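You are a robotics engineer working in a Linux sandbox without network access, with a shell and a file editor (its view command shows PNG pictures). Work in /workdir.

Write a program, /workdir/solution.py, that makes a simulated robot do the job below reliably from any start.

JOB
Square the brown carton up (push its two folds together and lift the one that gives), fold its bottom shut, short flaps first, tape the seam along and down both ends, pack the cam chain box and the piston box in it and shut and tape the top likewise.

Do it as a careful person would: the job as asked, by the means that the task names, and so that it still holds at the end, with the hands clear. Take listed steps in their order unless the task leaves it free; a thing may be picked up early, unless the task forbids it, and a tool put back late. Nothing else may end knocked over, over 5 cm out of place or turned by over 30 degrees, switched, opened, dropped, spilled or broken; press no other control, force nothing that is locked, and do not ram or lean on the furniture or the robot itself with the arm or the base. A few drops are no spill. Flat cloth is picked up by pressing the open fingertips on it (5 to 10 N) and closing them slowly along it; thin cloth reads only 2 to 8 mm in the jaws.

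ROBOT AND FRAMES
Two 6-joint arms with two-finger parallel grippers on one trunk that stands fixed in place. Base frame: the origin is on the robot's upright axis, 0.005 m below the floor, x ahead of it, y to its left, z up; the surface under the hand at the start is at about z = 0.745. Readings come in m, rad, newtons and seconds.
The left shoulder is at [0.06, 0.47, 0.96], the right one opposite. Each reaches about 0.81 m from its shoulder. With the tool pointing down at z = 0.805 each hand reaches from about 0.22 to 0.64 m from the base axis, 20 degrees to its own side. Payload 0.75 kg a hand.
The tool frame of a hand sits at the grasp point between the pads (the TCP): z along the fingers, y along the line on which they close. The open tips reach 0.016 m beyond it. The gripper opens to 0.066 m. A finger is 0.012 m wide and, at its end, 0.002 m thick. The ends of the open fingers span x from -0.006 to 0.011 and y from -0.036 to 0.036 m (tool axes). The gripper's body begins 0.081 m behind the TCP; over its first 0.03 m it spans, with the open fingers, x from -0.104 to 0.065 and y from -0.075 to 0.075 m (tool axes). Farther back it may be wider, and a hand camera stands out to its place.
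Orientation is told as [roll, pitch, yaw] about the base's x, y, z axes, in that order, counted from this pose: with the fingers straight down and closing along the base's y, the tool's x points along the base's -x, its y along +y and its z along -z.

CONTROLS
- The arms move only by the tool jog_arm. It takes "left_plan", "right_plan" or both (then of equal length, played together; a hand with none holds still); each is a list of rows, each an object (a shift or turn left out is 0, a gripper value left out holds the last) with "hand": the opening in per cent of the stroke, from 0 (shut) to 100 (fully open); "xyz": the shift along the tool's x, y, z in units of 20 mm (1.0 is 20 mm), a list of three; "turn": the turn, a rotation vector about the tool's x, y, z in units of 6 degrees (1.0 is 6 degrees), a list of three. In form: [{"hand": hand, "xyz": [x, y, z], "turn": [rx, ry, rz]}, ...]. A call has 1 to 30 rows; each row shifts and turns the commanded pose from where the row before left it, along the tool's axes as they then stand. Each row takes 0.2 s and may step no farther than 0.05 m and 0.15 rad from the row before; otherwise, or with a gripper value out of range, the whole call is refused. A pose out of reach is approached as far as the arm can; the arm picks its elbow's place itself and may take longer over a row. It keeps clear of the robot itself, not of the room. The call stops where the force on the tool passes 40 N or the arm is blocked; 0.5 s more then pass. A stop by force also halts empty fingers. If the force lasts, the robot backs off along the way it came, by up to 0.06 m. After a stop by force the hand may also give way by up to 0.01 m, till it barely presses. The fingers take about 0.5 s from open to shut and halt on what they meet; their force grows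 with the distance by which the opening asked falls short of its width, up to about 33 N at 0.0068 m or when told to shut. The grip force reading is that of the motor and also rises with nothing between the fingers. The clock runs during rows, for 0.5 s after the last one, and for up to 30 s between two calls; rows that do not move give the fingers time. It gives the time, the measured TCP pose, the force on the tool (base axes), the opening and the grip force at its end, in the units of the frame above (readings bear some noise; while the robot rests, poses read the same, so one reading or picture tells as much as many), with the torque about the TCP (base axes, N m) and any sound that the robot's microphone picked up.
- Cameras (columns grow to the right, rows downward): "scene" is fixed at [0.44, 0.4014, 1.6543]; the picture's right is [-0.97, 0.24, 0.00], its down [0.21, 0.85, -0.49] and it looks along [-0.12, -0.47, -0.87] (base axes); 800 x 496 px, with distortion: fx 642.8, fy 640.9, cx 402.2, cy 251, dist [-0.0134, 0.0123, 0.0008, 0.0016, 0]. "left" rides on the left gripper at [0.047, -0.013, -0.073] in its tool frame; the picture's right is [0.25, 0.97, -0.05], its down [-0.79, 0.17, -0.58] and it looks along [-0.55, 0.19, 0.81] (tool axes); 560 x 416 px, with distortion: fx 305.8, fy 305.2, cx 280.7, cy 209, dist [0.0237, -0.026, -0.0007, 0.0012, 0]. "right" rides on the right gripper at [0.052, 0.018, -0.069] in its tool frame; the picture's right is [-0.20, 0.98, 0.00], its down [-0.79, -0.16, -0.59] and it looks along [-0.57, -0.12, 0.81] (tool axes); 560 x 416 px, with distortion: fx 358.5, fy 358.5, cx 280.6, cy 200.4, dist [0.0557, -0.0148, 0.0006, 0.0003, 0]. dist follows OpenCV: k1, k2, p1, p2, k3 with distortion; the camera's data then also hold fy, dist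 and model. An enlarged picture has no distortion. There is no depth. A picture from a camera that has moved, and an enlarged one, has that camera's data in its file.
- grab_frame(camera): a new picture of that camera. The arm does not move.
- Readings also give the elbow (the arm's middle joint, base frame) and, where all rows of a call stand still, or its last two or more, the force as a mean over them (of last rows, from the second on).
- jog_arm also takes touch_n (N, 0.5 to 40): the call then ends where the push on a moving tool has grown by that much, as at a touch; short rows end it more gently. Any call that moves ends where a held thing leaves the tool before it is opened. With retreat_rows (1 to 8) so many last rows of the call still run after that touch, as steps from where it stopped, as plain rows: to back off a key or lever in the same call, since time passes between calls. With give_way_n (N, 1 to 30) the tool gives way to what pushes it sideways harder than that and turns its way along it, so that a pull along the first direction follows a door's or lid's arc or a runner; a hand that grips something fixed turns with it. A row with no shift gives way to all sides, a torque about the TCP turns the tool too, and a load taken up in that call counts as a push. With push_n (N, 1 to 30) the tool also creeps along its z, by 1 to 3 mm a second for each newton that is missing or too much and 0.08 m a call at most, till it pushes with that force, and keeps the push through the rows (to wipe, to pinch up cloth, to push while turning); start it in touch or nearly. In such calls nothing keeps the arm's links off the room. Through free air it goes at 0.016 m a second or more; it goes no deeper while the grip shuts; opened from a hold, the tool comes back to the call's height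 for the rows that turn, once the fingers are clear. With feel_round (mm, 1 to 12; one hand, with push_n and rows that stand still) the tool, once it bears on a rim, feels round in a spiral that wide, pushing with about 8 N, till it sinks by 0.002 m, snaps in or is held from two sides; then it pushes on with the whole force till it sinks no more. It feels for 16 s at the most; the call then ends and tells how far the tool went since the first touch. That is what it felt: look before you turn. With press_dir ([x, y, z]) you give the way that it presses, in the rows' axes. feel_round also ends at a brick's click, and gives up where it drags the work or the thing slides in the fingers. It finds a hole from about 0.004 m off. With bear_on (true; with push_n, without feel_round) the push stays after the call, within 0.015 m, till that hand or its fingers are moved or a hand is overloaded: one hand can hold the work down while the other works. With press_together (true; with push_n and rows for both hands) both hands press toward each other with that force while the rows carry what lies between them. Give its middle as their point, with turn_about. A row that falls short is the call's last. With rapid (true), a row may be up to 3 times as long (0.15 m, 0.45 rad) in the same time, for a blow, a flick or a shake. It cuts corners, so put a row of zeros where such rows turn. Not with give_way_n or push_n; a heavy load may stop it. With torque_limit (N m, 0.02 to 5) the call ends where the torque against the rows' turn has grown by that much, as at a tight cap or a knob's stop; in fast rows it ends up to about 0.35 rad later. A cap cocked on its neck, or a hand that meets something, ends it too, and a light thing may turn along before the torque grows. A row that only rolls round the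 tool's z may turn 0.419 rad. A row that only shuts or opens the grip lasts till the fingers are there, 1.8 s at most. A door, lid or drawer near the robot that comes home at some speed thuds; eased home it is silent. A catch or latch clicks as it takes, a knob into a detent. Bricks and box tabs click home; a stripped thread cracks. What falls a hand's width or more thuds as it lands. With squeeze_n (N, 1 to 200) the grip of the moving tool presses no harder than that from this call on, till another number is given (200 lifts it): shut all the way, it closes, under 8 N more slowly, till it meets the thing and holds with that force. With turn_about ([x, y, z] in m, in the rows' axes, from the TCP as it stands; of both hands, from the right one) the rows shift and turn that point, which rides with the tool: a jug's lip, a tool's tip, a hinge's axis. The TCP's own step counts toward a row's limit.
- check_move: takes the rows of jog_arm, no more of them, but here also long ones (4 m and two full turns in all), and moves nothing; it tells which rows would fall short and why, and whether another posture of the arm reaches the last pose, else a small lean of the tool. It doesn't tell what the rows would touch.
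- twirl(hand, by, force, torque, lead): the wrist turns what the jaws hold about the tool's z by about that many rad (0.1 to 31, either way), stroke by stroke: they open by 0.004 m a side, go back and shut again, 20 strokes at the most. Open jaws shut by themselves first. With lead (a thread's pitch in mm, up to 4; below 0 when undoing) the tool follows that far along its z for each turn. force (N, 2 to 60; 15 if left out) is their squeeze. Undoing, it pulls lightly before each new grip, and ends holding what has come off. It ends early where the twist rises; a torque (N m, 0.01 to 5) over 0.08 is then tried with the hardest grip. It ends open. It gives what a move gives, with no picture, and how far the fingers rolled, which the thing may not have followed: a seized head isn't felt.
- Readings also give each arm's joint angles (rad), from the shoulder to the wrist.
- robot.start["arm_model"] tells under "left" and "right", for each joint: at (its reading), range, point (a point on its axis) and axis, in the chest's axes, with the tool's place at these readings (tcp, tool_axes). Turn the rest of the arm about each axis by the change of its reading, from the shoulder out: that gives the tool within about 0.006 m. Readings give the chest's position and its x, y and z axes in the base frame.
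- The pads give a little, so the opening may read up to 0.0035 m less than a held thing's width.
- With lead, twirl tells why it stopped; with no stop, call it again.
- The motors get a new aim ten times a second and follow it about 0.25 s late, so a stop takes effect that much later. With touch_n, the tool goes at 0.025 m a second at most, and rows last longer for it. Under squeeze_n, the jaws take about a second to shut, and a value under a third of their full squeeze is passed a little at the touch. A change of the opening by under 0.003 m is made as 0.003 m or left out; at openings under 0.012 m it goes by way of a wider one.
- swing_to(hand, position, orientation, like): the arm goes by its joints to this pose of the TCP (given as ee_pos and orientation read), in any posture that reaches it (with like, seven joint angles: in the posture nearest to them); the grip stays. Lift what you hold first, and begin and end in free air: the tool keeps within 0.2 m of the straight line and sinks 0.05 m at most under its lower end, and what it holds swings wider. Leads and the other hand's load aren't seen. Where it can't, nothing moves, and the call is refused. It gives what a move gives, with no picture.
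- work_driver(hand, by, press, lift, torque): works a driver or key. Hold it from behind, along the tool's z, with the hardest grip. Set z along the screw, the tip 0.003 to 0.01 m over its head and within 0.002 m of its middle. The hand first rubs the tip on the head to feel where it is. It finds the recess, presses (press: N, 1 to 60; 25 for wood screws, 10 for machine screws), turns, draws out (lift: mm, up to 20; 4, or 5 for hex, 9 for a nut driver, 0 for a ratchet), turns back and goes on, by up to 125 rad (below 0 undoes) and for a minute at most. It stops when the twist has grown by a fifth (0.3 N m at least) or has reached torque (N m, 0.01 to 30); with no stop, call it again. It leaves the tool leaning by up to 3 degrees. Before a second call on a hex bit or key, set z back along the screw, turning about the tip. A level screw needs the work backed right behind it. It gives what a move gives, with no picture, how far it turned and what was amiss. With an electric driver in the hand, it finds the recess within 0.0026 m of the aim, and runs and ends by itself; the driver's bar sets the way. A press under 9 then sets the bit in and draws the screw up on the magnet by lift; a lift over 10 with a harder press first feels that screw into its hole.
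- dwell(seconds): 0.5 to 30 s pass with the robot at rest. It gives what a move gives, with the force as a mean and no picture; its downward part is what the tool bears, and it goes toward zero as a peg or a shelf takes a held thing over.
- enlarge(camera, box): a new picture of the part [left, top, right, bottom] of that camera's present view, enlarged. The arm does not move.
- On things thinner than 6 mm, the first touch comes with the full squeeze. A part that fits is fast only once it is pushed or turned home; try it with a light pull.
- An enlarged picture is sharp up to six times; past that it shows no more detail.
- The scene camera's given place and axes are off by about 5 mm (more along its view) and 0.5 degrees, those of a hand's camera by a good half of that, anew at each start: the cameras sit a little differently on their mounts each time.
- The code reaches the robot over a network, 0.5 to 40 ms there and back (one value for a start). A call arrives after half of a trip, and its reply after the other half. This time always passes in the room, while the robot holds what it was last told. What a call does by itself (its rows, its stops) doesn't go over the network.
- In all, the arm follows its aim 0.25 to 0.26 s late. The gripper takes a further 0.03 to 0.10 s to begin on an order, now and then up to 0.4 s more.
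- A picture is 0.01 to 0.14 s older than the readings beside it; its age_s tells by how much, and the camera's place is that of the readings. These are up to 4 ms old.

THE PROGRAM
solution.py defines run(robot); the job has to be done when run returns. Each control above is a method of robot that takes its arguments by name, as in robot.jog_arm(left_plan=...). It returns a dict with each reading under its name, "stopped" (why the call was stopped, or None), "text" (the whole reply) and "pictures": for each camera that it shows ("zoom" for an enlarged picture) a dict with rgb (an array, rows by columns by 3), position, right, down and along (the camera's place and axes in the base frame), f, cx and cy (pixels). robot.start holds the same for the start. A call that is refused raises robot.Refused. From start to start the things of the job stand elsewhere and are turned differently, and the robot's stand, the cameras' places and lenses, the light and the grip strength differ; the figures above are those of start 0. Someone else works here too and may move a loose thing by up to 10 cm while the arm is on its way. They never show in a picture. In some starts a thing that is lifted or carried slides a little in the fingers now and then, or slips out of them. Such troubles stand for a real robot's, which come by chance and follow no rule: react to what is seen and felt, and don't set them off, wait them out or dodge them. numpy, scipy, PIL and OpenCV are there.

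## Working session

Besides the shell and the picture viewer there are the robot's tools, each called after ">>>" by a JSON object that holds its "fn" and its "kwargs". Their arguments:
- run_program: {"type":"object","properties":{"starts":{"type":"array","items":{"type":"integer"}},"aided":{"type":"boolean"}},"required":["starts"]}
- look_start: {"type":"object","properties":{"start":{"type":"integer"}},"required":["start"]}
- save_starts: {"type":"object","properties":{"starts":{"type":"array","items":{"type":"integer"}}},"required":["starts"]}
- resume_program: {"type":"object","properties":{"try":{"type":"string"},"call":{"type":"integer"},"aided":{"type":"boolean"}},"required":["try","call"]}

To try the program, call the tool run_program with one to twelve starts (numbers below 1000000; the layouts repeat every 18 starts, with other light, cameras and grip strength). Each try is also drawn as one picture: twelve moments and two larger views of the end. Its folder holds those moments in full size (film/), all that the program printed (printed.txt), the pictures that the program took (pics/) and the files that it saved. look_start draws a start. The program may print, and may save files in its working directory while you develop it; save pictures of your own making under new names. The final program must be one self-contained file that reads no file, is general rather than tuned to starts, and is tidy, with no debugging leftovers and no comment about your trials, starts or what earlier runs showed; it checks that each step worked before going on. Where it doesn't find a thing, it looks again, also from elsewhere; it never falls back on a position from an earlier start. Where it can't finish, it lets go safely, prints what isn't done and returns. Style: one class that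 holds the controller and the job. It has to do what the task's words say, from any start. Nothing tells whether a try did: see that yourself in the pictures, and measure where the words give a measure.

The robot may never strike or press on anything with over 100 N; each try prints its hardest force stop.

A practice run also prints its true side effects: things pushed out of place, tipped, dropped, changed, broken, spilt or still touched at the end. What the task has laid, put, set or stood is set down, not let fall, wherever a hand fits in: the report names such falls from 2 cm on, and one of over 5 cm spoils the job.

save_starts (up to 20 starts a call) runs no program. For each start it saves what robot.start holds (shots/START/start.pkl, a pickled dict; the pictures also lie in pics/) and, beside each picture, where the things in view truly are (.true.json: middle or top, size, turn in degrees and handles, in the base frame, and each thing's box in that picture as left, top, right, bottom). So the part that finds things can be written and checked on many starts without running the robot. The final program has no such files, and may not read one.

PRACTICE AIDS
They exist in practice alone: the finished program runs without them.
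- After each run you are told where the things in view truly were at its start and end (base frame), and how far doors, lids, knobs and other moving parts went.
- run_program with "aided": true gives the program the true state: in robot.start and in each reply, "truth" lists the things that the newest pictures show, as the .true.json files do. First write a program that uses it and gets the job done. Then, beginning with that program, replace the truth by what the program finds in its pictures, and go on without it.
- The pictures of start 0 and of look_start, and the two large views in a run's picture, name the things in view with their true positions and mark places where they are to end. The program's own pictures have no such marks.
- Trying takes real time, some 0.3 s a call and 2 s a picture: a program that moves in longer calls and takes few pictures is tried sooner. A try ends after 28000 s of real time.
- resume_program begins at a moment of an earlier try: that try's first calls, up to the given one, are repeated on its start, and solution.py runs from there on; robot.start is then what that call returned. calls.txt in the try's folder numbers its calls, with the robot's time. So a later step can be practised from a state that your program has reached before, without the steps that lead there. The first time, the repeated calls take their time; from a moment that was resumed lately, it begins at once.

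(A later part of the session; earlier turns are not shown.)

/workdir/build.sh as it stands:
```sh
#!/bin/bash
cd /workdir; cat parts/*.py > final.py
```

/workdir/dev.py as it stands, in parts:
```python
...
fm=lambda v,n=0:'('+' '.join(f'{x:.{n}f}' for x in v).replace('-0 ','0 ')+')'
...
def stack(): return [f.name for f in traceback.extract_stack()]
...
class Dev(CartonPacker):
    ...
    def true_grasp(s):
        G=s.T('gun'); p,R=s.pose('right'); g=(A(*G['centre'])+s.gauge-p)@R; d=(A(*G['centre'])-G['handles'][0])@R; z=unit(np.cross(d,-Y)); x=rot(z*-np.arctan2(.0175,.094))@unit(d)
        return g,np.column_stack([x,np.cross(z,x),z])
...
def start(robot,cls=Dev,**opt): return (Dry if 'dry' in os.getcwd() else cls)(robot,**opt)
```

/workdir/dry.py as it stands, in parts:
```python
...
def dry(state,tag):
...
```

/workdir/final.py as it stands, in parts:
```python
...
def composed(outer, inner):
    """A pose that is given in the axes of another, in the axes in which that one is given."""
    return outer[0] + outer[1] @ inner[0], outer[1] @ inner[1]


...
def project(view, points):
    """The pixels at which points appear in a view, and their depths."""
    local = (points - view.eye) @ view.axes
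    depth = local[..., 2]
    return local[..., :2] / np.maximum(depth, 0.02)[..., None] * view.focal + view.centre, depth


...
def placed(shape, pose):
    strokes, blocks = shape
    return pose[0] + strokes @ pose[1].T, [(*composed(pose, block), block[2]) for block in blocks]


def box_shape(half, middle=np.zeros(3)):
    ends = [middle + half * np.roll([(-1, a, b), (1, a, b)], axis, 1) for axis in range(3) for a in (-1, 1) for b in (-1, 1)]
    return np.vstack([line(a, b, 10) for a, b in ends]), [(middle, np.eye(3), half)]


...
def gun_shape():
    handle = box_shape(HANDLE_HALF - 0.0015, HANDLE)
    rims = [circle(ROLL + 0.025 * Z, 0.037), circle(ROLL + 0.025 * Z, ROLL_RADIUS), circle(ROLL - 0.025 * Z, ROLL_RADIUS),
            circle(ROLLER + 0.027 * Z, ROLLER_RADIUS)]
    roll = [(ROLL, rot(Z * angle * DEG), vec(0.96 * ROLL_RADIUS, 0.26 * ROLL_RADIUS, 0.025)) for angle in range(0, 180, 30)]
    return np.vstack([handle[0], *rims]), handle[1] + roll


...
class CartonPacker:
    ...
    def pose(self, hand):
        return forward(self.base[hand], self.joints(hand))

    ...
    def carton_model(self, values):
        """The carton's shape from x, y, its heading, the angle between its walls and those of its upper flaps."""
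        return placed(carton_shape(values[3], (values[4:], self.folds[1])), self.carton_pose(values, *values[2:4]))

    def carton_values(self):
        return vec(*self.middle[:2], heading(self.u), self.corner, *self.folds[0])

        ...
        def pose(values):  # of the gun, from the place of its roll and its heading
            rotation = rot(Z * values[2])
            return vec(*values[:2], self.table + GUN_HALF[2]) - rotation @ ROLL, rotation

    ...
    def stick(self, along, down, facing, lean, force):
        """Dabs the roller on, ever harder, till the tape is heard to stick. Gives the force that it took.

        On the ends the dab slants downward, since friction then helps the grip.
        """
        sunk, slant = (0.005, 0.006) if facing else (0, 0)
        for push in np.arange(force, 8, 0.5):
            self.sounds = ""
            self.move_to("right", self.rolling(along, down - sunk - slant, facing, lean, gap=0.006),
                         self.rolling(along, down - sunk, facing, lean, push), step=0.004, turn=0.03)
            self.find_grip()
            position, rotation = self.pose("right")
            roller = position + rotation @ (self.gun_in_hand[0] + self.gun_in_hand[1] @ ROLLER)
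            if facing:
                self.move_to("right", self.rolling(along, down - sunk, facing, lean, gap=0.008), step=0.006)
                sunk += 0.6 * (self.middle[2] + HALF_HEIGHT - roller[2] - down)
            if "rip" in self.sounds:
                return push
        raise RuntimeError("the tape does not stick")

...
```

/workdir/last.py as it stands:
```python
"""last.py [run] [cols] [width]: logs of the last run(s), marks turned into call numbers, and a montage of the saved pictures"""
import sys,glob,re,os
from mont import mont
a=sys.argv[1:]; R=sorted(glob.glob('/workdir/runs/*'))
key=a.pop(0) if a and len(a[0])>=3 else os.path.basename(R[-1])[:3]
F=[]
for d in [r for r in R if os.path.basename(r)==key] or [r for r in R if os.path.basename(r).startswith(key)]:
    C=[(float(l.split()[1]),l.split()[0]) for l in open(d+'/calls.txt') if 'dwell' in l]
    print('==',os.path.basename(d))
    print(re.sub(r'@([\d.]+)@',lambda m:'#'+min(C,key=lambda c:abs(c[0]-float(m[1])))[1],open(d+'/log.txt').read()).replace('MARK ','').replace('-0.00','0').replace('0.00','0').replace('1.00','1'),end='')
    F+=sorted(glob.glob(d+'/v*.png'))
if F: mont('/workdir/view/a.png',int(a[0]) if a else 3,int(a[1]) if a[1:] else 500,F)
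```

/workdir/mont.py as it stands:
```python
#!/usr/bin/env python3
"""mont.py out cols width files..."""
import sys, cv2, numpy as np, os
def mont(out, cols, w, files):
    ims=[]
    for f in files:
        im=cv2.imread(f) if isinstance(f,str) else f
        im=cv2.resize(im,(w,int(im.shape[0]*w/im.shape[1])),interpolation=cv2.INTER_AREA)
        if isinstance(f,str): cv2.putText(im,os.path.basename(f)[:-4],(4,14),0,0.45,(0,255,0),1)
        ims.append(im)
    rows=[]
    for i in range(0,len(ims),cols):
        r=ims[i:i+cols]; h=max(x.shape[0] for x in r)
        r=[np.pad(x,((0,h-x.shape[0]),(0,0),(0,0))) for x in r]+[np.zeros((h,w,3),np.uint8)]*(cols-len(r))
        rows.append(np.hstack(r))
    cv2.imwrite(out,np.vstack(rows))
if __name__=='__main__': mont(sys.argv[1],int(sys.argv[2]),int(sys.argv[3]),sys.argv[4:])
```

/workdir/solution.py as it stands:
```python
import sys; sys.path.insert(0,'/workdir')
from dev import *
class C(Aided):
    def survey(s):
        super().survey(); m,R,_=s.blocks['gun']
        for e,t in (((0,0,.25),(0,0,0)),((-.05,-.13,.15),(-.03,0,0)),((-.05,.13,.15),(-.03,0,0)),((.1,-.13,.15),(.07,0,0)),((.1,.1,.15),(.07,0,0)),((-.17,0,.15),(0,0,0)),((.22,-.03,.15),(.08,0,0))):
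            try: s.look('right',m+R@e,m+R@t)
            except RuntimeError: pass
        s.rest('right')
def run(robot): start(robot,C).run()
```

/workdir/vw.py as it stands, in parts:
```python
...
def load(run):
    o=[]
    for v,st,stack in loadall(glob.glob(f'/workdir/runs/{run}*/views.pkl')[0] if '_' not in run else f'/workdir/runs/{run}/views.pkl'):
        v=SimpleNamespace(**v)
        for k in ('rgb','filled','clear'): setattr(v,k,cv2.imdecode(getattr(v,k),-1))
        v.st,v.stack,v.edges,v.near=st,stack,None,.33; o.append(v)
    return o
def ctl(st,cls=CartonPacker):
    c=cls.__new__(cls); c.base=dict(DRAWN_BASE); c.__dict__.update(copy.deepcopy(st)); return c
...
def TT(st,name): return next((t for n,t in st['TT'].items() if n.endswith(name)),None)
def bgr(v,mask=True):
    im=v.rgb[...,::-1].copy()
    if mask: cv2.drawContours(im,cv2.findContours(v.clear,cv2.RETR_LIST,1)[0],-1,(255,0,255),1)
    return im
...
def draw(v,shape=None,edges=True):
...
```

>>> {"fn": "run_program", "kwargs": {"starts": [14,5,12], "aided": true}}

```text
start 14: the program ran to its end; ended at 1500 s after 718 calls; force stops 0; side effects: none; picture: runs/075_start14/film.png
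truly, at the start (base frame, m): brown carton middle [0.39, -0.14, 0.749], turned -87.0 degrees; cam chain box middle [0.37, 0.198, 0.761], turned -102.0 degrees; brown carton inside top [0.346, -0.142, 0.836], turned -87.0 degrees; piston box middle [0.479, 0.224, 0.773], turned -32.0 degrees; brown carton left wall middle [0.389, -0.105, 0.756], turned to 2.0 degrees (shut 90.0, open 0.0); brown carton left bottom flap middle [0.299, -0.109, 0.756], turned to 0.0 degrees (shut 90.0, open 0.0); brown carton front bottom flap middle [0.297, -0.145, 0.749], turned to 0.0 degrees (shut 90.0, open 0.0); brown carton left top flap middle [0.479, -0.101, 0.756], turned to 0.0 degrees (shut 90.0, open 0.0); brown carton front top flap middle [0.484, -0.136, 0.749], turned to 0.0 degrees (shut 90.0, open 0.0); brown carton back wall middle [0.398, -0.31, 0.759], turned to 178.0 degrees (shut 90.0, open 0.0); brown carton back bottom flap middle [0.305, -0.314, 0.759], turned to 0.0 degrees (shut 90.0, open 0.0); brown carton back top flap middle [0.492, -0.306, 0.759], turned to 0.0 degrees (shut 90.0, open 0.0); brown carton right wall middle [0.4, -0.345, 0.752], turned to 2.0 degrees (shut 90.0, open 0.0); brown carton right bottom flap middle [0.31, -0.349, 0.752], turned to -0.0 degrees (shut 90.0, open 0.0); brown carton right top flap middle [0.49, -0.341, 0.752], turned to -0.0 degrees (shut 90.0, open 0.0); red tape gun middle [0.438, -0.503, 0.776], turned -14.0 degrees
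truly, at the end (base frame, m): brown carton middle [0.461, -0.013, 0.8], turned -49.0 degrees; red tape gun middle [0.44, -0.502, 0.776], turned -14.0 degrees; blue work t-shirt middle [0.591, -0.744, 0.793], its own corners (two of the hem, then the upper outer ends) [[0.542, -0.839, 0.749], [0.563, -0.809, 0.749], [0.624, -0.843, 0.778], [0.61, -0.842, 0.751]], the middle of its top edge [0.616, -0.688, 0.827], 12% lying open
truly, parts that move: brown carton left wall turns from 90 (shut) to 0 (open) degrees: 2 at the start, 2 to 132.9 on the way, 87.8 at the end; brown carton left bottom flap turns from 90 (shut) to 0 (open) degrees: 0 at the start, 0 to 147.7 on the way, 89.7 at the end; brown carton front bottom flap turns from 90 (shut) to 0 (open) degrees: 0 at the start, 0 to 90.3 on the way, 90 at the end; brown carton left top flap turns from 90 (shut) to 0 (open) degrees: 0 at the start, 0 to 153.8 on the way, 94 at the end; brown carton front top flap turns from 90 (shut) to 0 (open) degrees: 0 at the start, 0 to 90.4 on the way, 90.3 at the end; brown carton back wall turns from 90 (shut) to 0 (open) degrees: 178 at the start, 47.1 to 178 on the way, 92.2 at the end; brown carton back bottom flap turns from 90 (shut) to 0 (open) degrees: 0 at the start, 0 to 90.3 on the way, 90 at the end; brown carton back top flap turns from 90 (shut) to 0 (open) degrees: 0 at the start, -1.5 to 90.3 on the way, 90.2 at the end
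/workdir/final.py:89: RuntimeWarning: invalid value encountered in divide
  return a / np.linalg.norm(a, axis=-1, keepdims=True)

start 5: the program ran to its end; ended at 1085 s after 548 calls; force stops 0; side effects: none; picture: runs/075_start5/film.png
truly, at the start (base frame, m): brown carton middle [0.422, -0.101, 0.742], turned -87.0 degrees; cam chain box middle [0.325, 0.145, 0.753], turned 5.0 degrees; brown carton inside top [0.377, -0.103, 0.828], turned -87.0 degrees; piston box middle [0.479, 0.146, 0.764], turned -108.0 degrees; brown carton back bottom flap middle [0.337, -0.276, 0.751], turned to 0.0 degrees (shut 90.0, open 0.0); brown carton back wall middle [0.431, -0.271, 0.751], turned to 178.0 degrees (shut 90.0, open 0.0); brown carton front bottom flap middle [0.328, -0.106, 0.742], turned to 0.0 degrees (shut 90.0, open 0.0); brown carton left bottom flap middle [0.33, -0.071, 0.749], turned to 0.0 degrees (shut 90.0, open 0.0); brown carton left wall middle [0.42, -0.066, 0.749], turned to 2.0 degrees (shut 90.0, open 0.0); brown carton back top flap middle [0.525, -0.265, 0.751], turned to 0.0 degrees (shut 90.0, open 0.0); brown carton front top flap middle [0.515, -0.096, 0.742], turned to 0.0 degrees (shut 90.0, open 0.0); brown carton left top flap middle [0.509, -0.061, 0.749], turned to 0.0 degrees (shut 90.0, open 0.0); blue towel tub middle [0.617, 0.413, 0.768], turned -91.0 degrees; yellow towel middle [0.649, 0.409, 0.77], its own corners [[0.61, 0.414, 0.745], [0.546, 0.339, 0.761], [0.725, 0.317, 0.745], [0.746, 0.532, 0.767]], 29% lying open; red tape gun middle [0.495, -0.521, 0.769], turned -9.0 degrees; carton leaflet middle [0.784, -0.103, 0.873], turned -95.0 degrees
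truly, at the end (base frame, m): brown carton middle [0.337, -0.139, 0.876], turned -43.0 degrees; cam chain box middle [0.369, 0.437, 0.753], turned -6.0 degrees; brown carton inside top [0.396, -0.075, 0.921], turned -43.0 degrees; piston box middle [0.517, 0.212, 0.764], turned -29.0 degrees; brown carton back bottom flap middle [0.43, -0.048, 0.927], turned to 90.3 degrees (shut 90.0, open 0.0); brown carton back wall middle [0.46, -0.016, 0.876], turned to 92.3 degrees (shut 90.0, open 0.0); brown carton left bottom flap middle [0.34, -0.025, 0.922], turned to 91.1 degrees (shut 90.0, open 0.0); brown carton right bottom flap middle [0.457, -0.13, 0.923], turned to 90.2 degrees (shut 90.0, open 0.0); brown carton front bottom flap middle [0.366, -0.107, 0.927], turned to 90.2 degrees (shut 90.0, open 0.0); brown carton left wall middle [0.309, 0.006, 0.876], turned to 87.7 degrees (shut 90.0, open 0.0); brown carton back top flap middle [0.46, -0.016, 0.783], turned to 0.4 degrees (shut 90.0, open 0.0); brown carton right wall middle [0.487, -0.16, 0.876], turned to 87.7 degrees (shut 90.0, open 0.0); brown carton left top flap middle [0.309, 0.006, 0.786], turned to 0.0 degrees (shut 90.0, open 0.0); brown carton right top flap middle [0.487, -0.161, 0.786], turned to -0.0 degrees (shut 90.0, open 0.0); brown carton front top flap middle [0.337, -0.138, 0.783], turned to 1.2 degrees (shut 90.0, open 0.0); carton leaflet middle [0.784, -0.103, 0.873], turned -95.0 degrees
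truly, parts that move: brown carton back bottom flap turns from 90 (shut) to 0 (open) degrees: 0 at the start, 0 to 90.3 on the way, 90.3 at the end; brown carton back wall turns from 90 (shut) to 0 (open) degrees: 178 at the start, 48.4 to 178 on the way, 92.3 at the end; brown carton front bottom flap turns from 90 (shut) to 0 (open) degrees: 0 at the start, 0 to 90.3 on the way, 90.2 at the end; brown carton left bottom flap turns from 90 (shut) to 0 (open) degrees: 0 at the start, 0 to 149.6 on the way, 91.1 at the end; brown carton left wall turns from 90 (shut) to 0 (open) degrees: 2 at the start, 2 to 131.6 on the way, 87.7 at the end; brown carton back top flap turns from 90 (shut) to 0 (open) degrees: 0 at the start, -2.1 to 1.4 on the way, 0.4 at the end; brown carton front top flap turns from 90 (shut) to 0 (open) degrees: 0 at the start, 0 to 3.8 on the way, 1.2 at the end; brown carton left top flap turns from 90 (shut) to 0 (open) degrees: 0 at the start, 0 to 0 on the way, 0 at the end
/workdir/final.py:89: RuntimeWarning: invalid value encountered in divide
  return a / np.linalg.norm(a, axis=-1, keepdims=True)

start 12: the program ran to its end; ended at 1050 s after 535 calls; force stops 1, the hardest at 40 N; side effects: none; picture: runs/075_start12/film.png
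truly, at the start (base frame, m): brown carton middle [0.467, -0.086, 0.747], turned -106.0 degrees; cam chain box middle [0.379, 0.217, 0.759], turned 36.0 degrees; brown carton inside top [0.424, -0.073, 0.833], turned -106.0 degrees; piston box middle [0.533, 0.221, 0.771], turned 130.0 degrees; brown carton front bottom flap middle [0.377, -0.06, 0.747], turned to 0.0 degrees (shut 90.0, open 0.0); brown carton left bottom flap middle [0.39, -0.027, 0.754], turned to 0.0 degrees (shut 90.0, open 0.0); brown carton left wall middle [0.477, -0.052, 0.754], turned to 2.0 degrees (shut 90.0, open 0.0); brown carton back bottom flap middle [0.329, -0.222, 0.757], turned to 0.0 degrees (shut 90.0, open 0.0); brown carton back wall middle [0.419, -0.249, 0.757], turned to 178.0 degrees (shut 90.0, open 0.0); brown carton front top flap middle [0.557, -0.113, 0.747], turned to 0.0 degrees (shut 90.0, open 0.0); brown carton left top flap middle [0.563, -0.078, 0.754], turned to 0.0 degrees (shut 90.0, open 0.0); brown carton back top flap middle [0.509, -0.276, 0.757], turned to 0.0 degrees (shut 90.0, open 0.0); carton leaflet middle [0.777, -0.001, 0.878], turned -102.0 degrees; red tape gun middle [0.502, -0.473, 0.774], turned 0.0 degrees
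truly, at the end (base frame, m): brown carton middle [0.34, -0.138, 0.881], turned -44.0 degrees; cam chain box middle [0.362, 0.504, 0.759], turned -35.0 degrees; brown carton inside top [0.4, -0.075, 0.926], turned -44.0 degrees; piston box middle [0.533, 0.221, 0.771], turned 130.0 degrees; brown carton front bottom flap middle [0.37, -0.107, 0.932], turned to 90.2 degrees (shut 90.0, open 0.0); brown carton left bottom flap middle [0.344, -0.024, 0.928], turned to 90.3 degrees (shut 90.0, open 0.0); brown carton right bottom flap middle [0.461, -0.131, 0.928], turned to 90.1 degrees (shut 90.0, open 0.0); brown carton back bottom flap middle [0.435, -0.048, 0.932], turned to 90.3 degrees (shut 90.0, open 0.0); brown carton left wall middle [0.314, 0.007, 0.881], turned to 87.7 degrees (shut 90.0, open 0.0); brown carton right wall middle [0.491, -0.161, 0.881], turned to 87.7 degrees (shut 90.0, open 0.0); brown carton back wall middle [0.465, -0.017, 0.881], turned to 92.3 degrees (shut 90.0, open 0.0); brown carton front top flap middle [0.341, -0.137, 0.788], turned to 1.6 degrees (shut 90.0, open 0.0); brown carton left top flap middle [0.315, 0.006, 0.792], turned to 0.8 degrees (shut 90.0, open 0.0); brown carton right top flap middle [0.491, -0.162, 0.792], turned to -0.0 degrees (shut 90.0, open 0.0); brown carton back top flap middle [0.464, -0.017, 0.788], turned to 0.4 degrees (shut 90.0, open 0.0)
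truly, parts that move: brown carton front bottom flap turns from 90 (shut) to 0 (open) degrees: 0 at the start, 0 to 90.3 on the way, 90.2 at the end; brown carton left bottom flap turns from 90 (shut) to 0 (open) degrees: 0 at the start, 0 to 148.3 on the way, 90.3 at the end; brown carton left wall turns from 90 (shut) to 0 (open) degrees: 2 at the start, 2 to 132.2 on the way, 87.7 at the end; brown carton back bottom flap turns from 90 (shut) to 0 (open) degrees: 0 at the start, 0 to 90.3 on the way, 90.3 at the end; brown carton back wall turns from 90 (shut) to 0 (open) degrees: 178 at the start, 47.8 to 178 on the way, 92.3 at the end; brown carton front top flap turns from 90 (shut) to 0 (open) degrees: 0 at the start, 0 to 1.9 on the way, 1.6 at the end; brown carton left top flap turns from 90 (shut) to 0 (open) degrees: 0 at the start, 0 to 0.8 on the way, 0.8 at the end; brown carton back top flap turns from 90 (shut) to 0 (open) degrees: 0 at the start, -2.6 to 2.1 on the way, 0.4 at the end
/workdir/final.py:89: RuntimeWarning: invalid value encountered in divide
  return a / np.linalg.norm(a, axis=-1, keepdims=True)
```

```bash
cd /workdir && python3 last.py 075 4 450
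```

```text
== 075_start12
survey #99 w2 b[0 0 0 0] t[0 0 0 0]  car91 car92(-5 -1 -6 -0) gun91(-5 0 -5 0) cam90(-4 -2 -6 -0) pis87(-5 0 -6 1) lea56 x395 z740 10s  
FAIL ['park_box:1081', 'pick_box:1039', 'play:569']  cam90(1 0 0 -0)    l(0 0 0)1N r(0 0 -0)9N  
Trouble: a move was stopped (stopped in row 5 (left hand): the force on the tool passed its limit at 40 N (the readings are from after the stop); the commanded pose is now the measured one).
parkC #144   car90(-1 0 0 -0) cam62(10 8 0 0)  
drag #164   car89(-1 53 0 -1)  
open_folds #196 w94   
square #212 w80 t[1 0 0 0]  car94(0 0 0 -0)(80 -1 3 -1 0)  
up1 #238 w90  car93 car40(1 1 2 -0)(90 0 -1 0 0)  
short1 #257 b[90 90 0 0] t[1 0 1 0]  car84 car70(-1 1 2 0)(90 1 91 -1 93)  
place1 #279 w88  car88(1 1 2 0)(88 -1 90 0 93)  
fold_long_flaps #305 b[90 90 90 90] t[1 0 0 2]  car84(1 -1 2 0)(89 93 93 92 93)  
take_gun #318   gun92(0 0 1 -0)  
tape_seam #385 t[1 0 0 1]  (168 6 27)d0s2 (137 1 -37)d0s2 (138 1 -16)d1s3r (137 2 -11)d1s3r (129 -2 24)d0s2 (110 -1 11)d0s2r (-150 2 12)d-0s3rrrrrrrrrrr (-138 -2 -13)d-2s2 (-137 2 -8)d-2s0r (-135 8 -35)d-1s-0r (-144 11 -28)d-2s0 snap 
put_gun_back #392    
FAIL ['shut_and_tape:1448']  car69 car64(1 -1 2 -0)(88 91 95 74 93)    l(2 -1 3)9N r(-1 3 -2)15N t[1 0 1 1] 
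Trouble: the tape does not hold the flaps.
fold_long_flaps #436 t[1 0 2 0]  car68(0 -1 2 -0)(88 93 97 73 97) car68(0 1 2 -0)(88 92 95 91 98)  
take_gun #451   gun90(-1 1 1 -1)  
tape_seam #518   (167 10 24)d-0s2 (137 3 -41)d1s3 (136 3 -12)d1s3rr (129 1 21)d0s3 (111 1 12)d1s3r (-153 1 7)d-1s3rrrrrrrrrrr (-137 -2 -9)d-1s2r (-137 1 -40)d-2s1 (-136 3 -41)d-2s1 (-135 5 -40)d-2s0r (-142 17 -33)d-2s3 snap 
put_gun_back #525    
FAIL ['shut_and_tape:1448']  car68 car62(1 -1 2 -0)(88 96 99 74 99)    l(0 0 3)9N r(0 2 -2)14N  
the tape does not hold the flaps
== 075_start14
survey #101 w2 b[0 0 0 0] t[0 0 0 0]  car70 car90(2 -1 1 0) gun93(3 0 1 0) cam88(2 0 1 0) pis87(2 0 0 -1) lea64 x395 z748 10s  
FAIL ['park_box:1081', 'pick_box:1044']  pis91(0 1 0 -0)    l(3 0 1)14N r(1 1 -0)13N  
Trouble: the fingers missed the piston box.
parkP #150   car89(0 1 0 0) pis15 pis55(-8 7 11 -1) pis56(-9 5 11 0)  
parkC #166   cam82(0 0 0 0)  
drag #187   car96(0 1 0 -0)  
open_folds #220 w95   
square #236 w81  car96(0 1 0 0)(81 1 3 1 1)  
up1 #262 w91 t[0 0 1 0]  car93 car31(0 0 1 -0)(91 0 -1 0 -0)  
short1 #281 w90 b[90 90 0 0]  car84 car66(-2 -1 1 0)(90 2 92 -1 90)  
place1 #301 w88  car88(1 1 1 -0)(87 0 91 1 89)  
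fold_long_flaps #326 b[90 90 90 90] t[0 0 1 1]  car81(-1 2 1 0)(88 93 91 92 91)  
take_gun #339   gun92(1 2 1 0)  
tape_seam #406   (163 12 26)d-0s2 (136 0 -42)d1s1r (137 2 -11)d1s2r (131 0 23)d1s2 (107 0 11)d0s1r (-149 -1 9)d-0s1rrrrrrrrrrr (-136 0 -13)d-1s1 (-137 0 -14)d-1s1 (-137 2 -13)d-1s-0r (-136 4 -40)d-2s-0r (-147 4 -35)d-2s-0 snap 
put_gun_back #413    
tape1 #422   car76 car65(0 0 1 0)(88 93 93 91 93)  
place2 #442   car60(1 1 1 -0)(87 89 96 92 93)  
side #465   car96 car37(0 1 0 -0)(92 3 0 2 1)  
up2 #486   car89 car61(-1 1 1 0)(92 2 -1 0 1)  
place3 #508   car91(0 0 1 0)(93 2 0 0 2)  
packC #542   cam85(0 1 0 -1) car83(1 1 1 0)(92 1 1 1 1)  
packP #576   pis48 pis92(0 1 0 1) pis92(0 1 0 1) car83(-1 -1 1 0)(93 2 1 -1 0)  
short2 #594 t[94 90 1 1]  car81 car60(0 2 1 0)(92 1 90 1 96)  
fold_long_flaps #618 t[94 90 90 90]  car83(-1 0 1 -0)(93 93 94 93 90)  
take_gun #633   gun90(0 1 1 1)  
tape_seam #695 t[94 91 90 90]  (167 8 25)d-0s2 (137 0 -42)d1s2 (137 -3 -11)d1s2rr (129 -2 26)d-0s2 (110 -3 11)d-0s1r (-150 -2 11)d-0s1rrrrrrrrrrr (-136 -1 -13)d-1s1 (-136 -1 -13)d-1s1r (-137 -2 -41)d-1s1r (-144 -1 -27)d-1s1 snap 
put_gun_back #702    
tape2 #710   car59 car51(-3 0 1 -0)(93 93 95 95 85)  
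The carton is packed and taped.
end #718    
== 075_start5
survey #96 w2 b[0 0 0 0] t[0 0 0 0]  car94 car94(-1 0 1 0) gun90(-1 1 1 0) cam71(-2 -1 2 0) pis87(-2 0 2 -1) lea57 x395 z741 10s  
parkP #113   pis90(1 -1 2 -0)  
parkC #129   cam80(1 -2 1 -0)  
drag #148   car91(-14 49 0 -5)  
open_folds #180 w94   
square #196 w79  car91(0 -1 0 -0)(79 -2 2 1 -0)  
up1 #222 w89  car94 car36(0 -1 2 0)(89 0 0 0 0)  
short1 #241 b[91 90 0 0] t[0 0 1 -1]  car86 car67(0 0 2 -0)(89 0 92 1 92)  
place1 #262 w88 t[0 0 1 0]  car88(0 0 2 -0)(88 0 90 0 93)  
fold_long_flaps #288 b[91 90 90 90] t[0 0 0 1]  car75(-1 -2 2 0)(89 93 85 93 92)  
take_gun #301   gun90(1 1 1 -0)  
tape_seam #373 t[0 0 1 1]  (171 8 27)d-0s2 (137 0 -40)d1s3 (137 1 -10)d1s3r (137 1 -14)d1s4 (131 2 24)d1s5r (109 -3 11)d0s4r (-150 -1 13)d-0s3rrrrrrrrrrr (-136 -4 -12)d-2s1 (-134 2 -11)d-2s-0 (-135 6 -12)d-2s-1r (-135 5 -37)d-2s-2r (-147 11 -29)d-3s-1 snap 
put_gun_back #380    
FAIL ['shut_and_tape:1448']  car59 car70(-1 -2 2 0)(90 54 86 45 85)    l(0 2 3)10N r(-1 2 0)15N  
Trouble: the tape does not hold the flaps.
fold_long_flaps #425 t[0 0 2 0]  car60(0 0 2 -0)(88 54 87 43 86) car63(-1 -1 2 -0)(88 94 84 92 94)  
take_gun #438   gun90(1 0 1 -0)  
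tape_seam #514 t[0 0 1 0]  (168 4 27)d-0s2 (137 0 -40)d1s2 (137 -1 -12)d1s3rr (127 1 25)d1s4 (108 -5 12)d0s3r (-151 3 13)d-0s4rrrrrrrrrrr (-136 -6 -9)d-1s2 (-136 1 -9)d-1s2 (-136 2 -15)d-1s1 (-135 2 -14)d-2s0r (-136 8 -38)d-2s1r (-147 6 -30)d-1s0 (-138 8 -38)d-2s0 snap 
put_gun_back #521    
FAIL ['shut_and_tape:1448']  car61 car69(0 -1 2 0)(90 58 87 45 85)    l(0 0 3)9N r(-2 2 -0)14N  
Trouble: the tape does not hold the flaps.
FAIL ['shut_and_tape:1442', 'fold_long_flaps:1306', 'travel:674']  car57(1 0 2 -0)(88 63 87 44 84)    l(1 0 0)23N r(0 -1 -0)19N  
the right hand has no way to [ 0.31 -0.18  0.99]
```

```bash
cd /workdir && cat >> vw.py <<'E'
def groups(run):
    """consecutive views taken in the same innermost job method"""
    G=[]
    for v in load(run):
        key=tuple(n for n in v.stack if n not in('f','view_from','snap','close_up','look','<listcomp>','attempt','run','<lambda>'))
        if G and G[-1][0]==key and G[-1][1][-1].camera!='scene': G[-1][1].append(v)
        else: G.append((key,[v]))
    return G
def crop(im,v,p,r):
    u,d=project(v,p); w=int(r*v.focal[0]/d); return cv2.getRectSubPix(im,(2*w,int(1.5*w)),tuple(map(float,u)))
E
python3 - <<'E'
from vw import *
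ims=[]
for run in ('075_start5','075_start12','075_start14'):
    G=[g for k,g in groups(run) if k[-3:]==('shut_and_tape','find','views_of')]
    g=G[-1 if '14' in run else 0]; c=ctl(g[0].st); c.folds[0]=90
    for v in g:
        im=draw(v,c.carton_model(c.carton_values()),False); ims.append(im if v.camera!='scene' else crop(im,v,c.middle,.25))
mont('view/a.png',3,560,ims)
E
```

```text
Traceback (most recent call last):
  File "<stdin>", line 5, in <module>
IndexError: list index out of range
```

View /workdir/view/a.png

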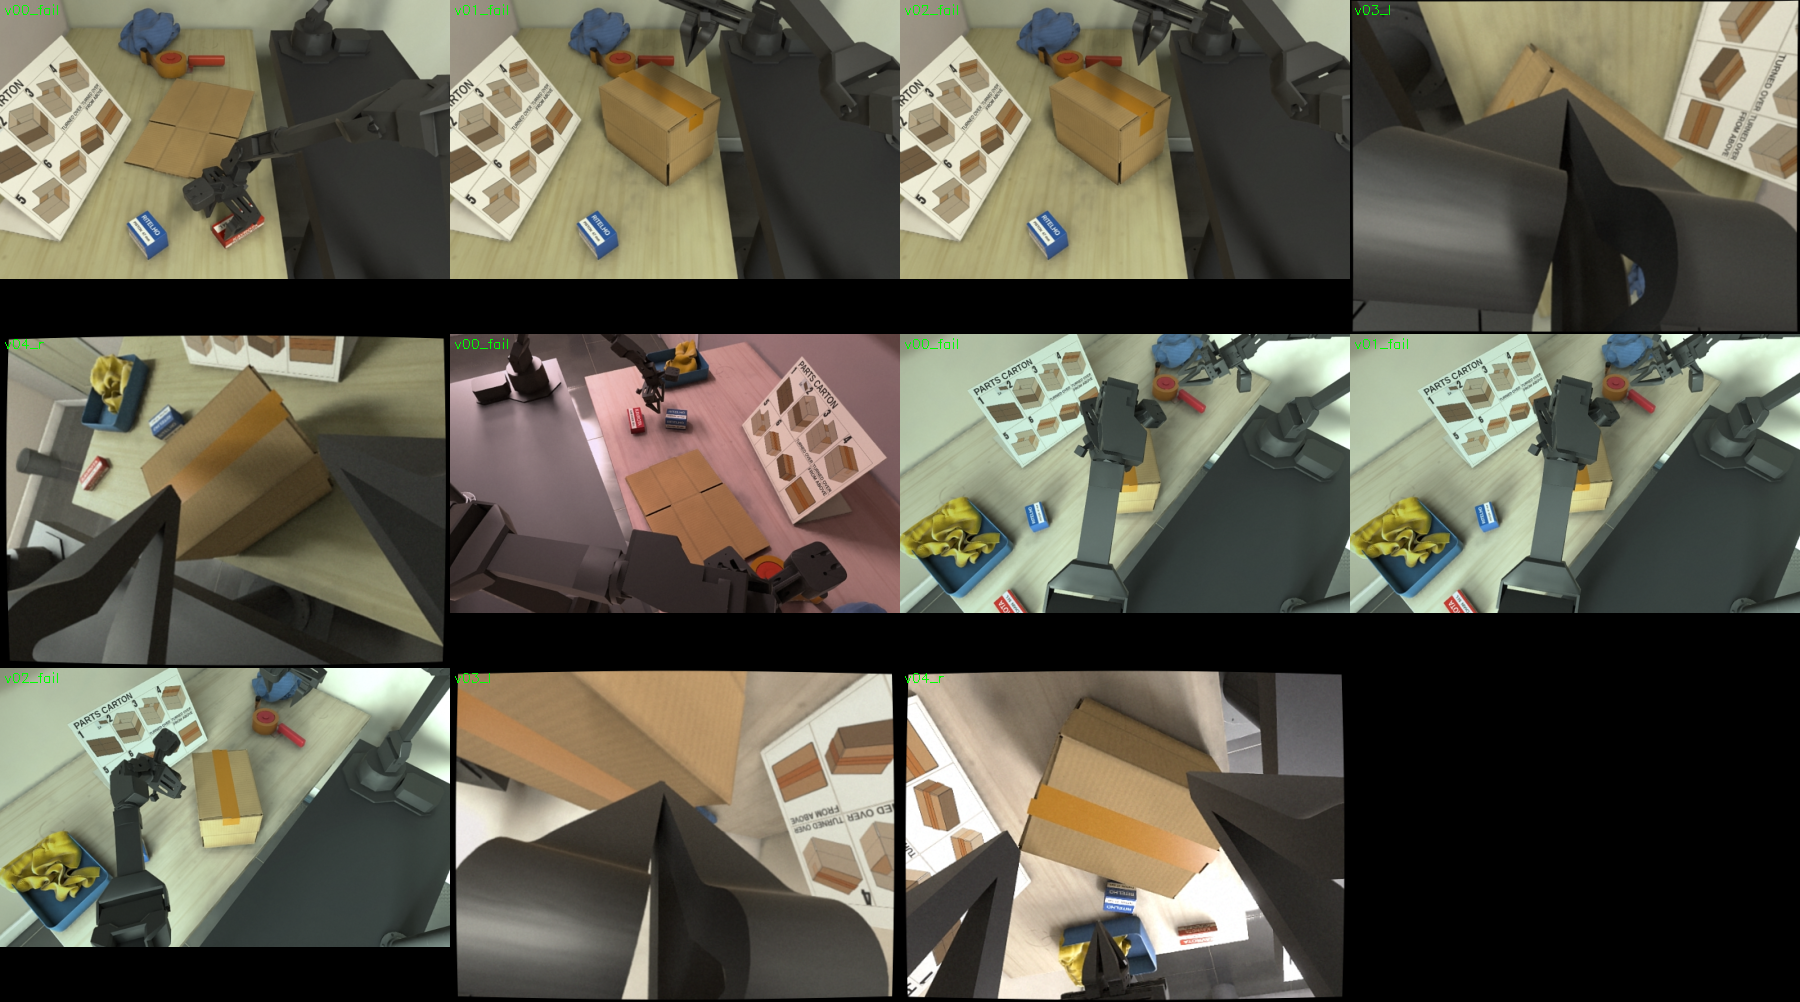

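```bash
cd /workdir && python3 - <<'E'
from vw import *
ims=[]
for run in ('075_start5','075_start14'):
    GG=groups(run)
    if '14' in run: print([(i,'.'.join(x[:9] for x in k[-3:] if x not in('views_of','<module>','main')),''.join(v.camera[0] for v in g)) for i,(k,g) in enumerate(GG) if 'find_grip' not in k].__repr__().replace("'",'').replace(', ',' '))
    G=[g for k,g in GG if 'find' in k and k[k.index('find')-1]=='shut_and_tape']
    g=G[-1 if '14' in run else 0]; c=ctl(g[0].st); c.folds[0]=90
    for v in g:
        im=draw(v,c.carton_model(c.carton_values()),False); ims.append(im if v.camera!='scene' else crop(im,v,c.middle,.25))
mont('view/a.png',3,520,ims)
E
```

```text
[(0 survey.overview.stack lll) (1 survey.survey.stack lllllll) (2 survey.overview.stack rr) (3 survey.survey.stack rrrrrrrs) (4 survey.stack rrrrrr) (5 find.stack ls) (6 pick_box.confirm.stack ls) (7 _run_code.stack s) (8 find.stack lr) (9 find.stack s) (10 find.stack ls) (11 find.stack ls) (12 pick_box.confirm.stack ls) (13 find.stack ls) (14 pick_box.confirm.stack ls) (15 drag_flat.confirm.stack lrs) (16 find.stack lrs) (17 open_fold.confirm.stack lrs) (18 find.stack lrs) (19 clamp_and.confirm.stack lrs) (20 find.stack lrs) (21 fold_shor.confirm.stack lrs) (22 find.stack lrs) (23 clamp_and.confirm.stack lrs) (24 find.stack lrs) (25 fold_long.confirm.stack lrs) (26 shut_and_.fold_long.stack rls) (27 find.stack rs) (28 take_gun.confirm.stack rs) (40 find.stack lrs) (41 clamp_and.confirm.stack lrs) (42 find.stack lrs) (43 clamp_and.confirm.stack lrs) (44 find.stack lrs) (45 clamp_and.confirm.stack lrs) (46 find.stack lrs) (47 clamp_and.confirm.stack lrs) (48 find.stack lrs) (49 find.stack ls) (50 pick_box.confirm.stack ls) (51 pack.confirm.stack lrs) (52 find.stack lrs) (53 pack.is_packed.stack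 l) (54 find.stack ls) (55 find.stack ls) (56 pick_box.confirm.stack ls) (57 pack.confirm.stack lrs) (58 find.stack lrs) (59 pack.is_packed.stack l) (60 fold_shor.confirm.stack lrs) (61 find.stack lrs) (62 fold_long.confirm.stack lrs) (63 shut_and_.fold_long.stack rls) (64 find.stack rs) (65 take_gun.confirm.stack rs) (76 find.stack lrs)]
```

View /workdir/view/a.png

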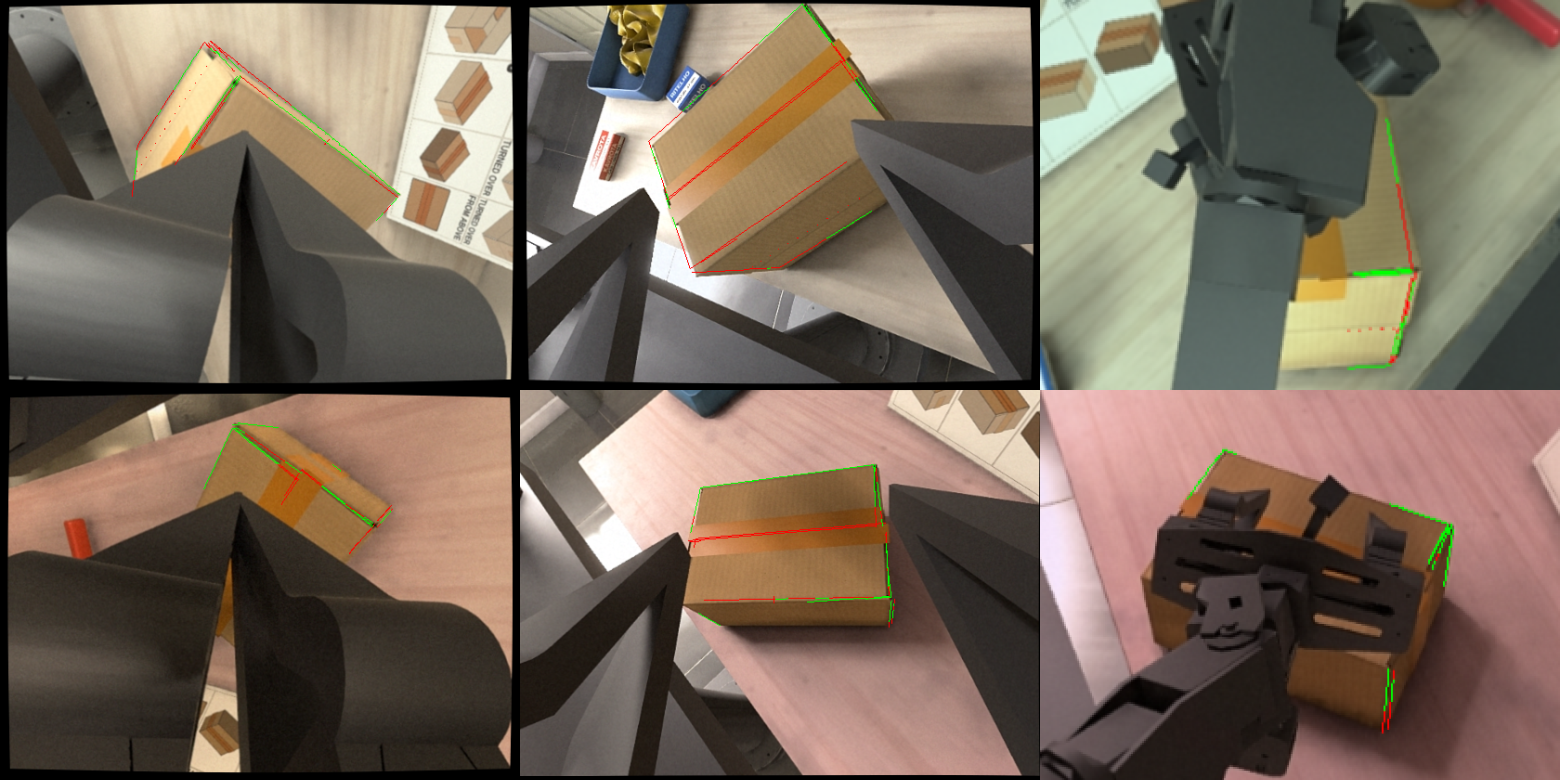

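```bash
cd /workdir && python3 - <<'E'
from vw import *
ims=[]
for run,name in (('075_start14','piston box'),('075_start12','cam chain box')):
    GG=groups(run)
    G=[g for k,g in GG if 'park_box' in k and name in g[0].st['blocks']]
    for g in G[:4]:
        v=g[0]; c=ctl(v.st); b=c.blocks[name]; t=TT(g[-1].st,name); print(run,v.stack[-5:-3],v.st['reply']['time_s'],t['centre'],t['yaw'],t['size'],fm(c.pose('left')[0]*1e3))
        ims.append(draw(v,placed(box_shape(b[2]),b),False))
mont('view/a.png',4,420,ims)
E
```

```text
075_start14 ['views_of', 'look'] 230.2 [0.479, 0.224, 0.773] -32.0 [0.074, 0.053, 0.051] (427 247 935)
075_start14 ['pick_box', 'confirm'] 235.6 [0.479, 0.224, 0.773] -32.0 [0.074, 0.053, 0.051] (458 239 870)
075_start14 ['views_of', 'look'] 278.6 [0.504, 0.129, 0.773] -31.0 [0.074, 0.053, 0.051] (428 257 935)
075_start14 ['views_of', 'look'] 282.2 [0.504, 0.129, 0.773] -31.0 [0.074, 0.053, 0.051] (448 171 937)
075_start12 ['views_of', 'look'] 219.7 [0.379, 0.217, 0.759] 36.0 [0.108, 0.051, 0.028] (329 246 933)
075_start12 ['pick_box', 'confirm'] 227.3 [0.379, 0.217, 0.759] 36.0 [0.108, 0.051, 0.028] (352 200 847)
075_start12 ['views_of', 'look'] 265.9 [0.335, 0.19, 0.759] 35.0 [0.108, 0.051, 0.028] (328 256 930)
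075_start12 ['pick_box', 'confirm'] 273.9 [0.335, 0.19, 0.759] 35.0 [0.108, 0.051, 0.028] (316 182 846)
```

View /workdir/view/a.png

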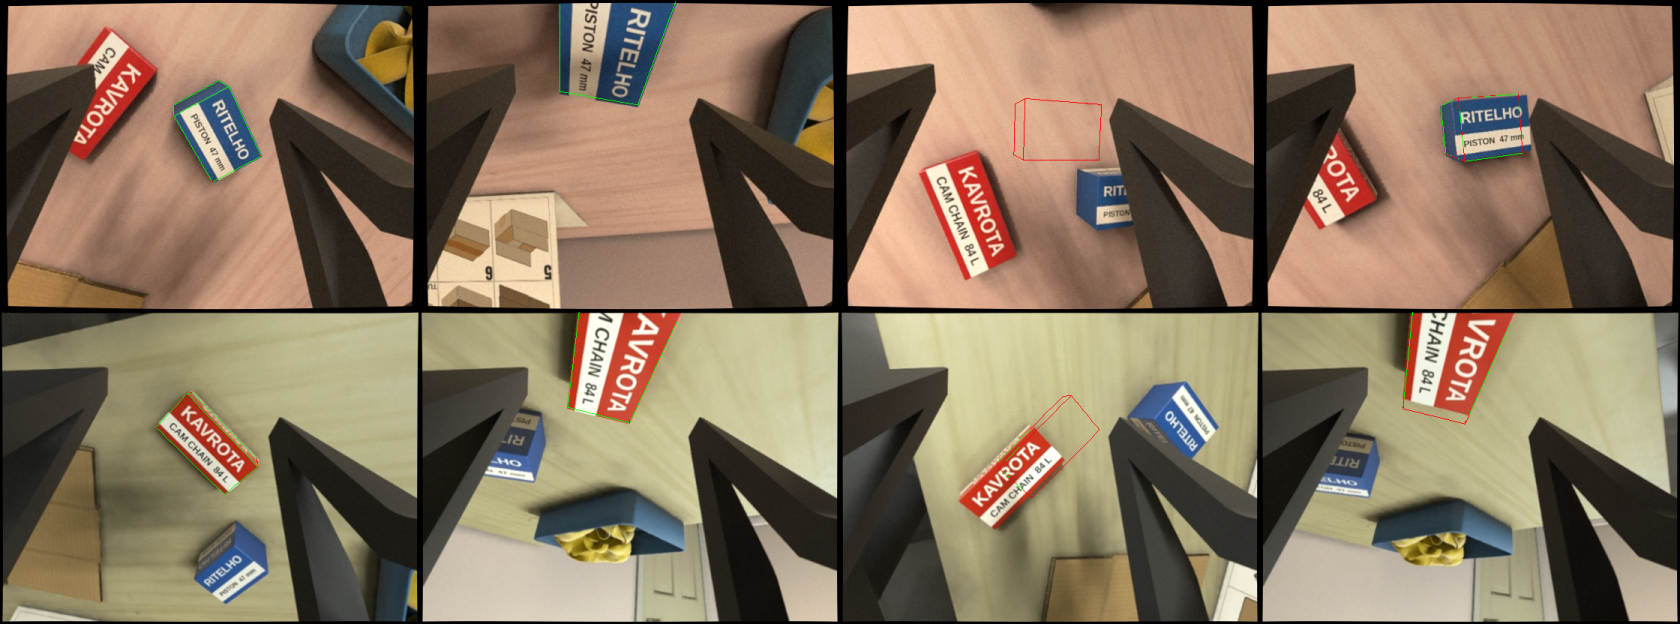

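```bash
cd /workdir
python3 - <<'E'
from vw import *
ims=[]
for run in ('075_start5',):
    g=groups(run)[4][1]; c=ctl(g[0].st)
    for v in g: ims.append(bgr(v,False))
mont('view/a.png',3,560,ims[:6]); print(len(ims))
E
```

```text
5
```

View /workdir/view/a.png

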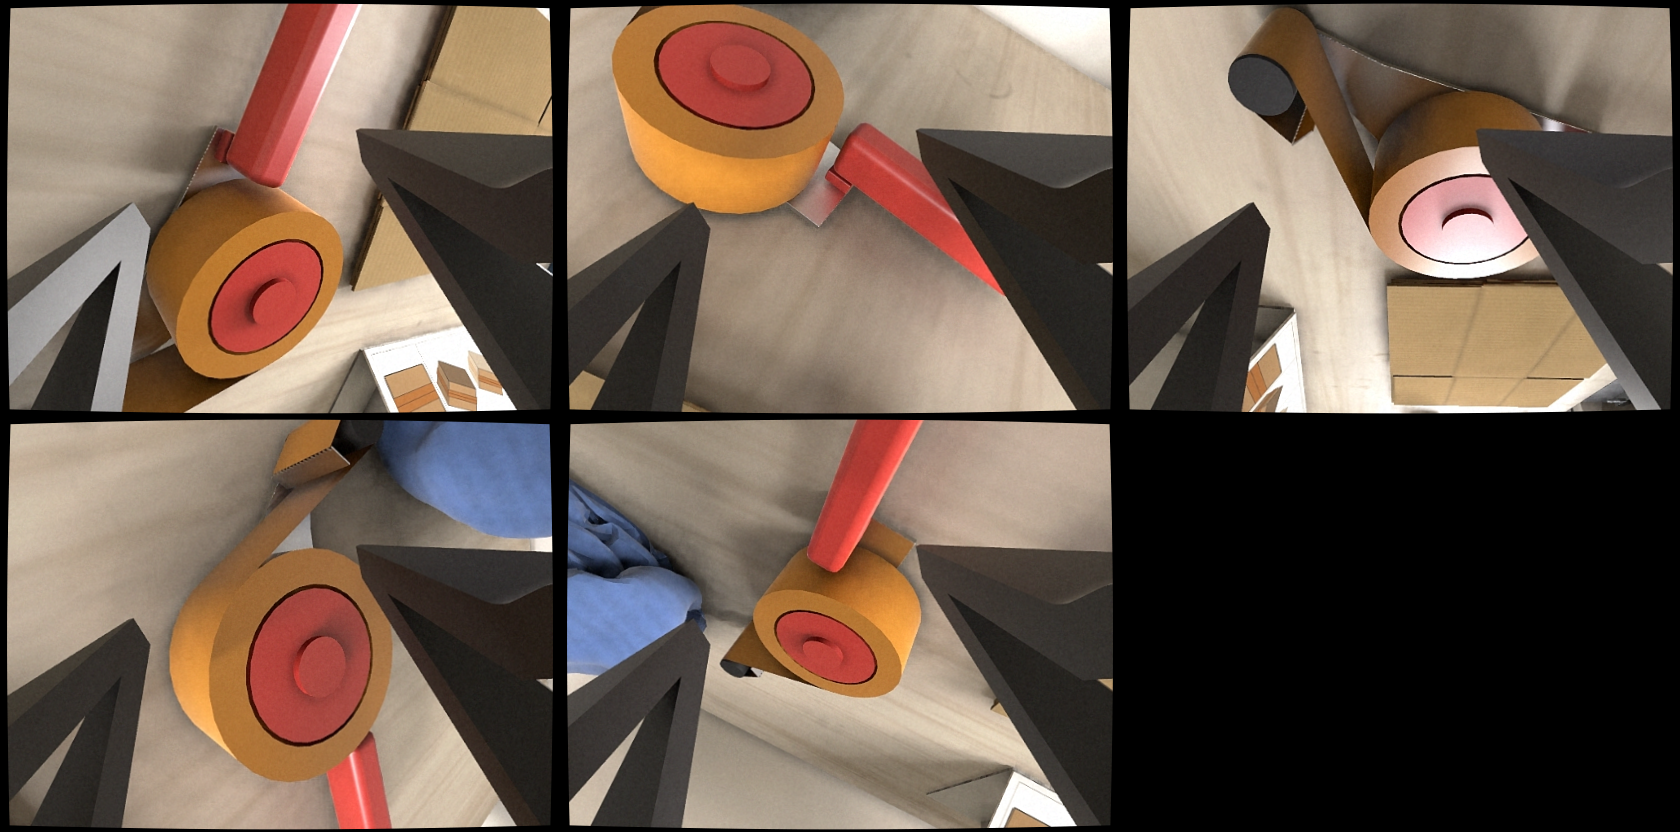

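```bash
cd /workdir && python3 - <<'E'
from vw import *
ims=[]
for run,idx in (('075_start5',(1,5,8)),('075_start14',(12,16,19))):
    G=[g for k,g in groups(run) if 'find_grip' in k]
    for i in idx:
        g=G[i]; c=ctl(g[-1].st,Dev); P=composed(c.pose('right'),c.true_grasp()); S=placed(gun_shape(),P); S=S[0],S[1]+[c.blocks['carton']]
        for v in g: ims.append(cv2.resize(draw(v,S,False),(560,416)) if v.camera!='scene' else crop(draw(v,S,False),v,P[0],.2))
mont('view/a.png',6,320,[ims[k*3+j] for k in (0,3,1,4,2,5) for j in range(3)]); print(len(ims),g[-1].rgb.shape,g[-1].focal)
E
```

```text
18 (499, 800, 3) [1218.7 1218.7]
```

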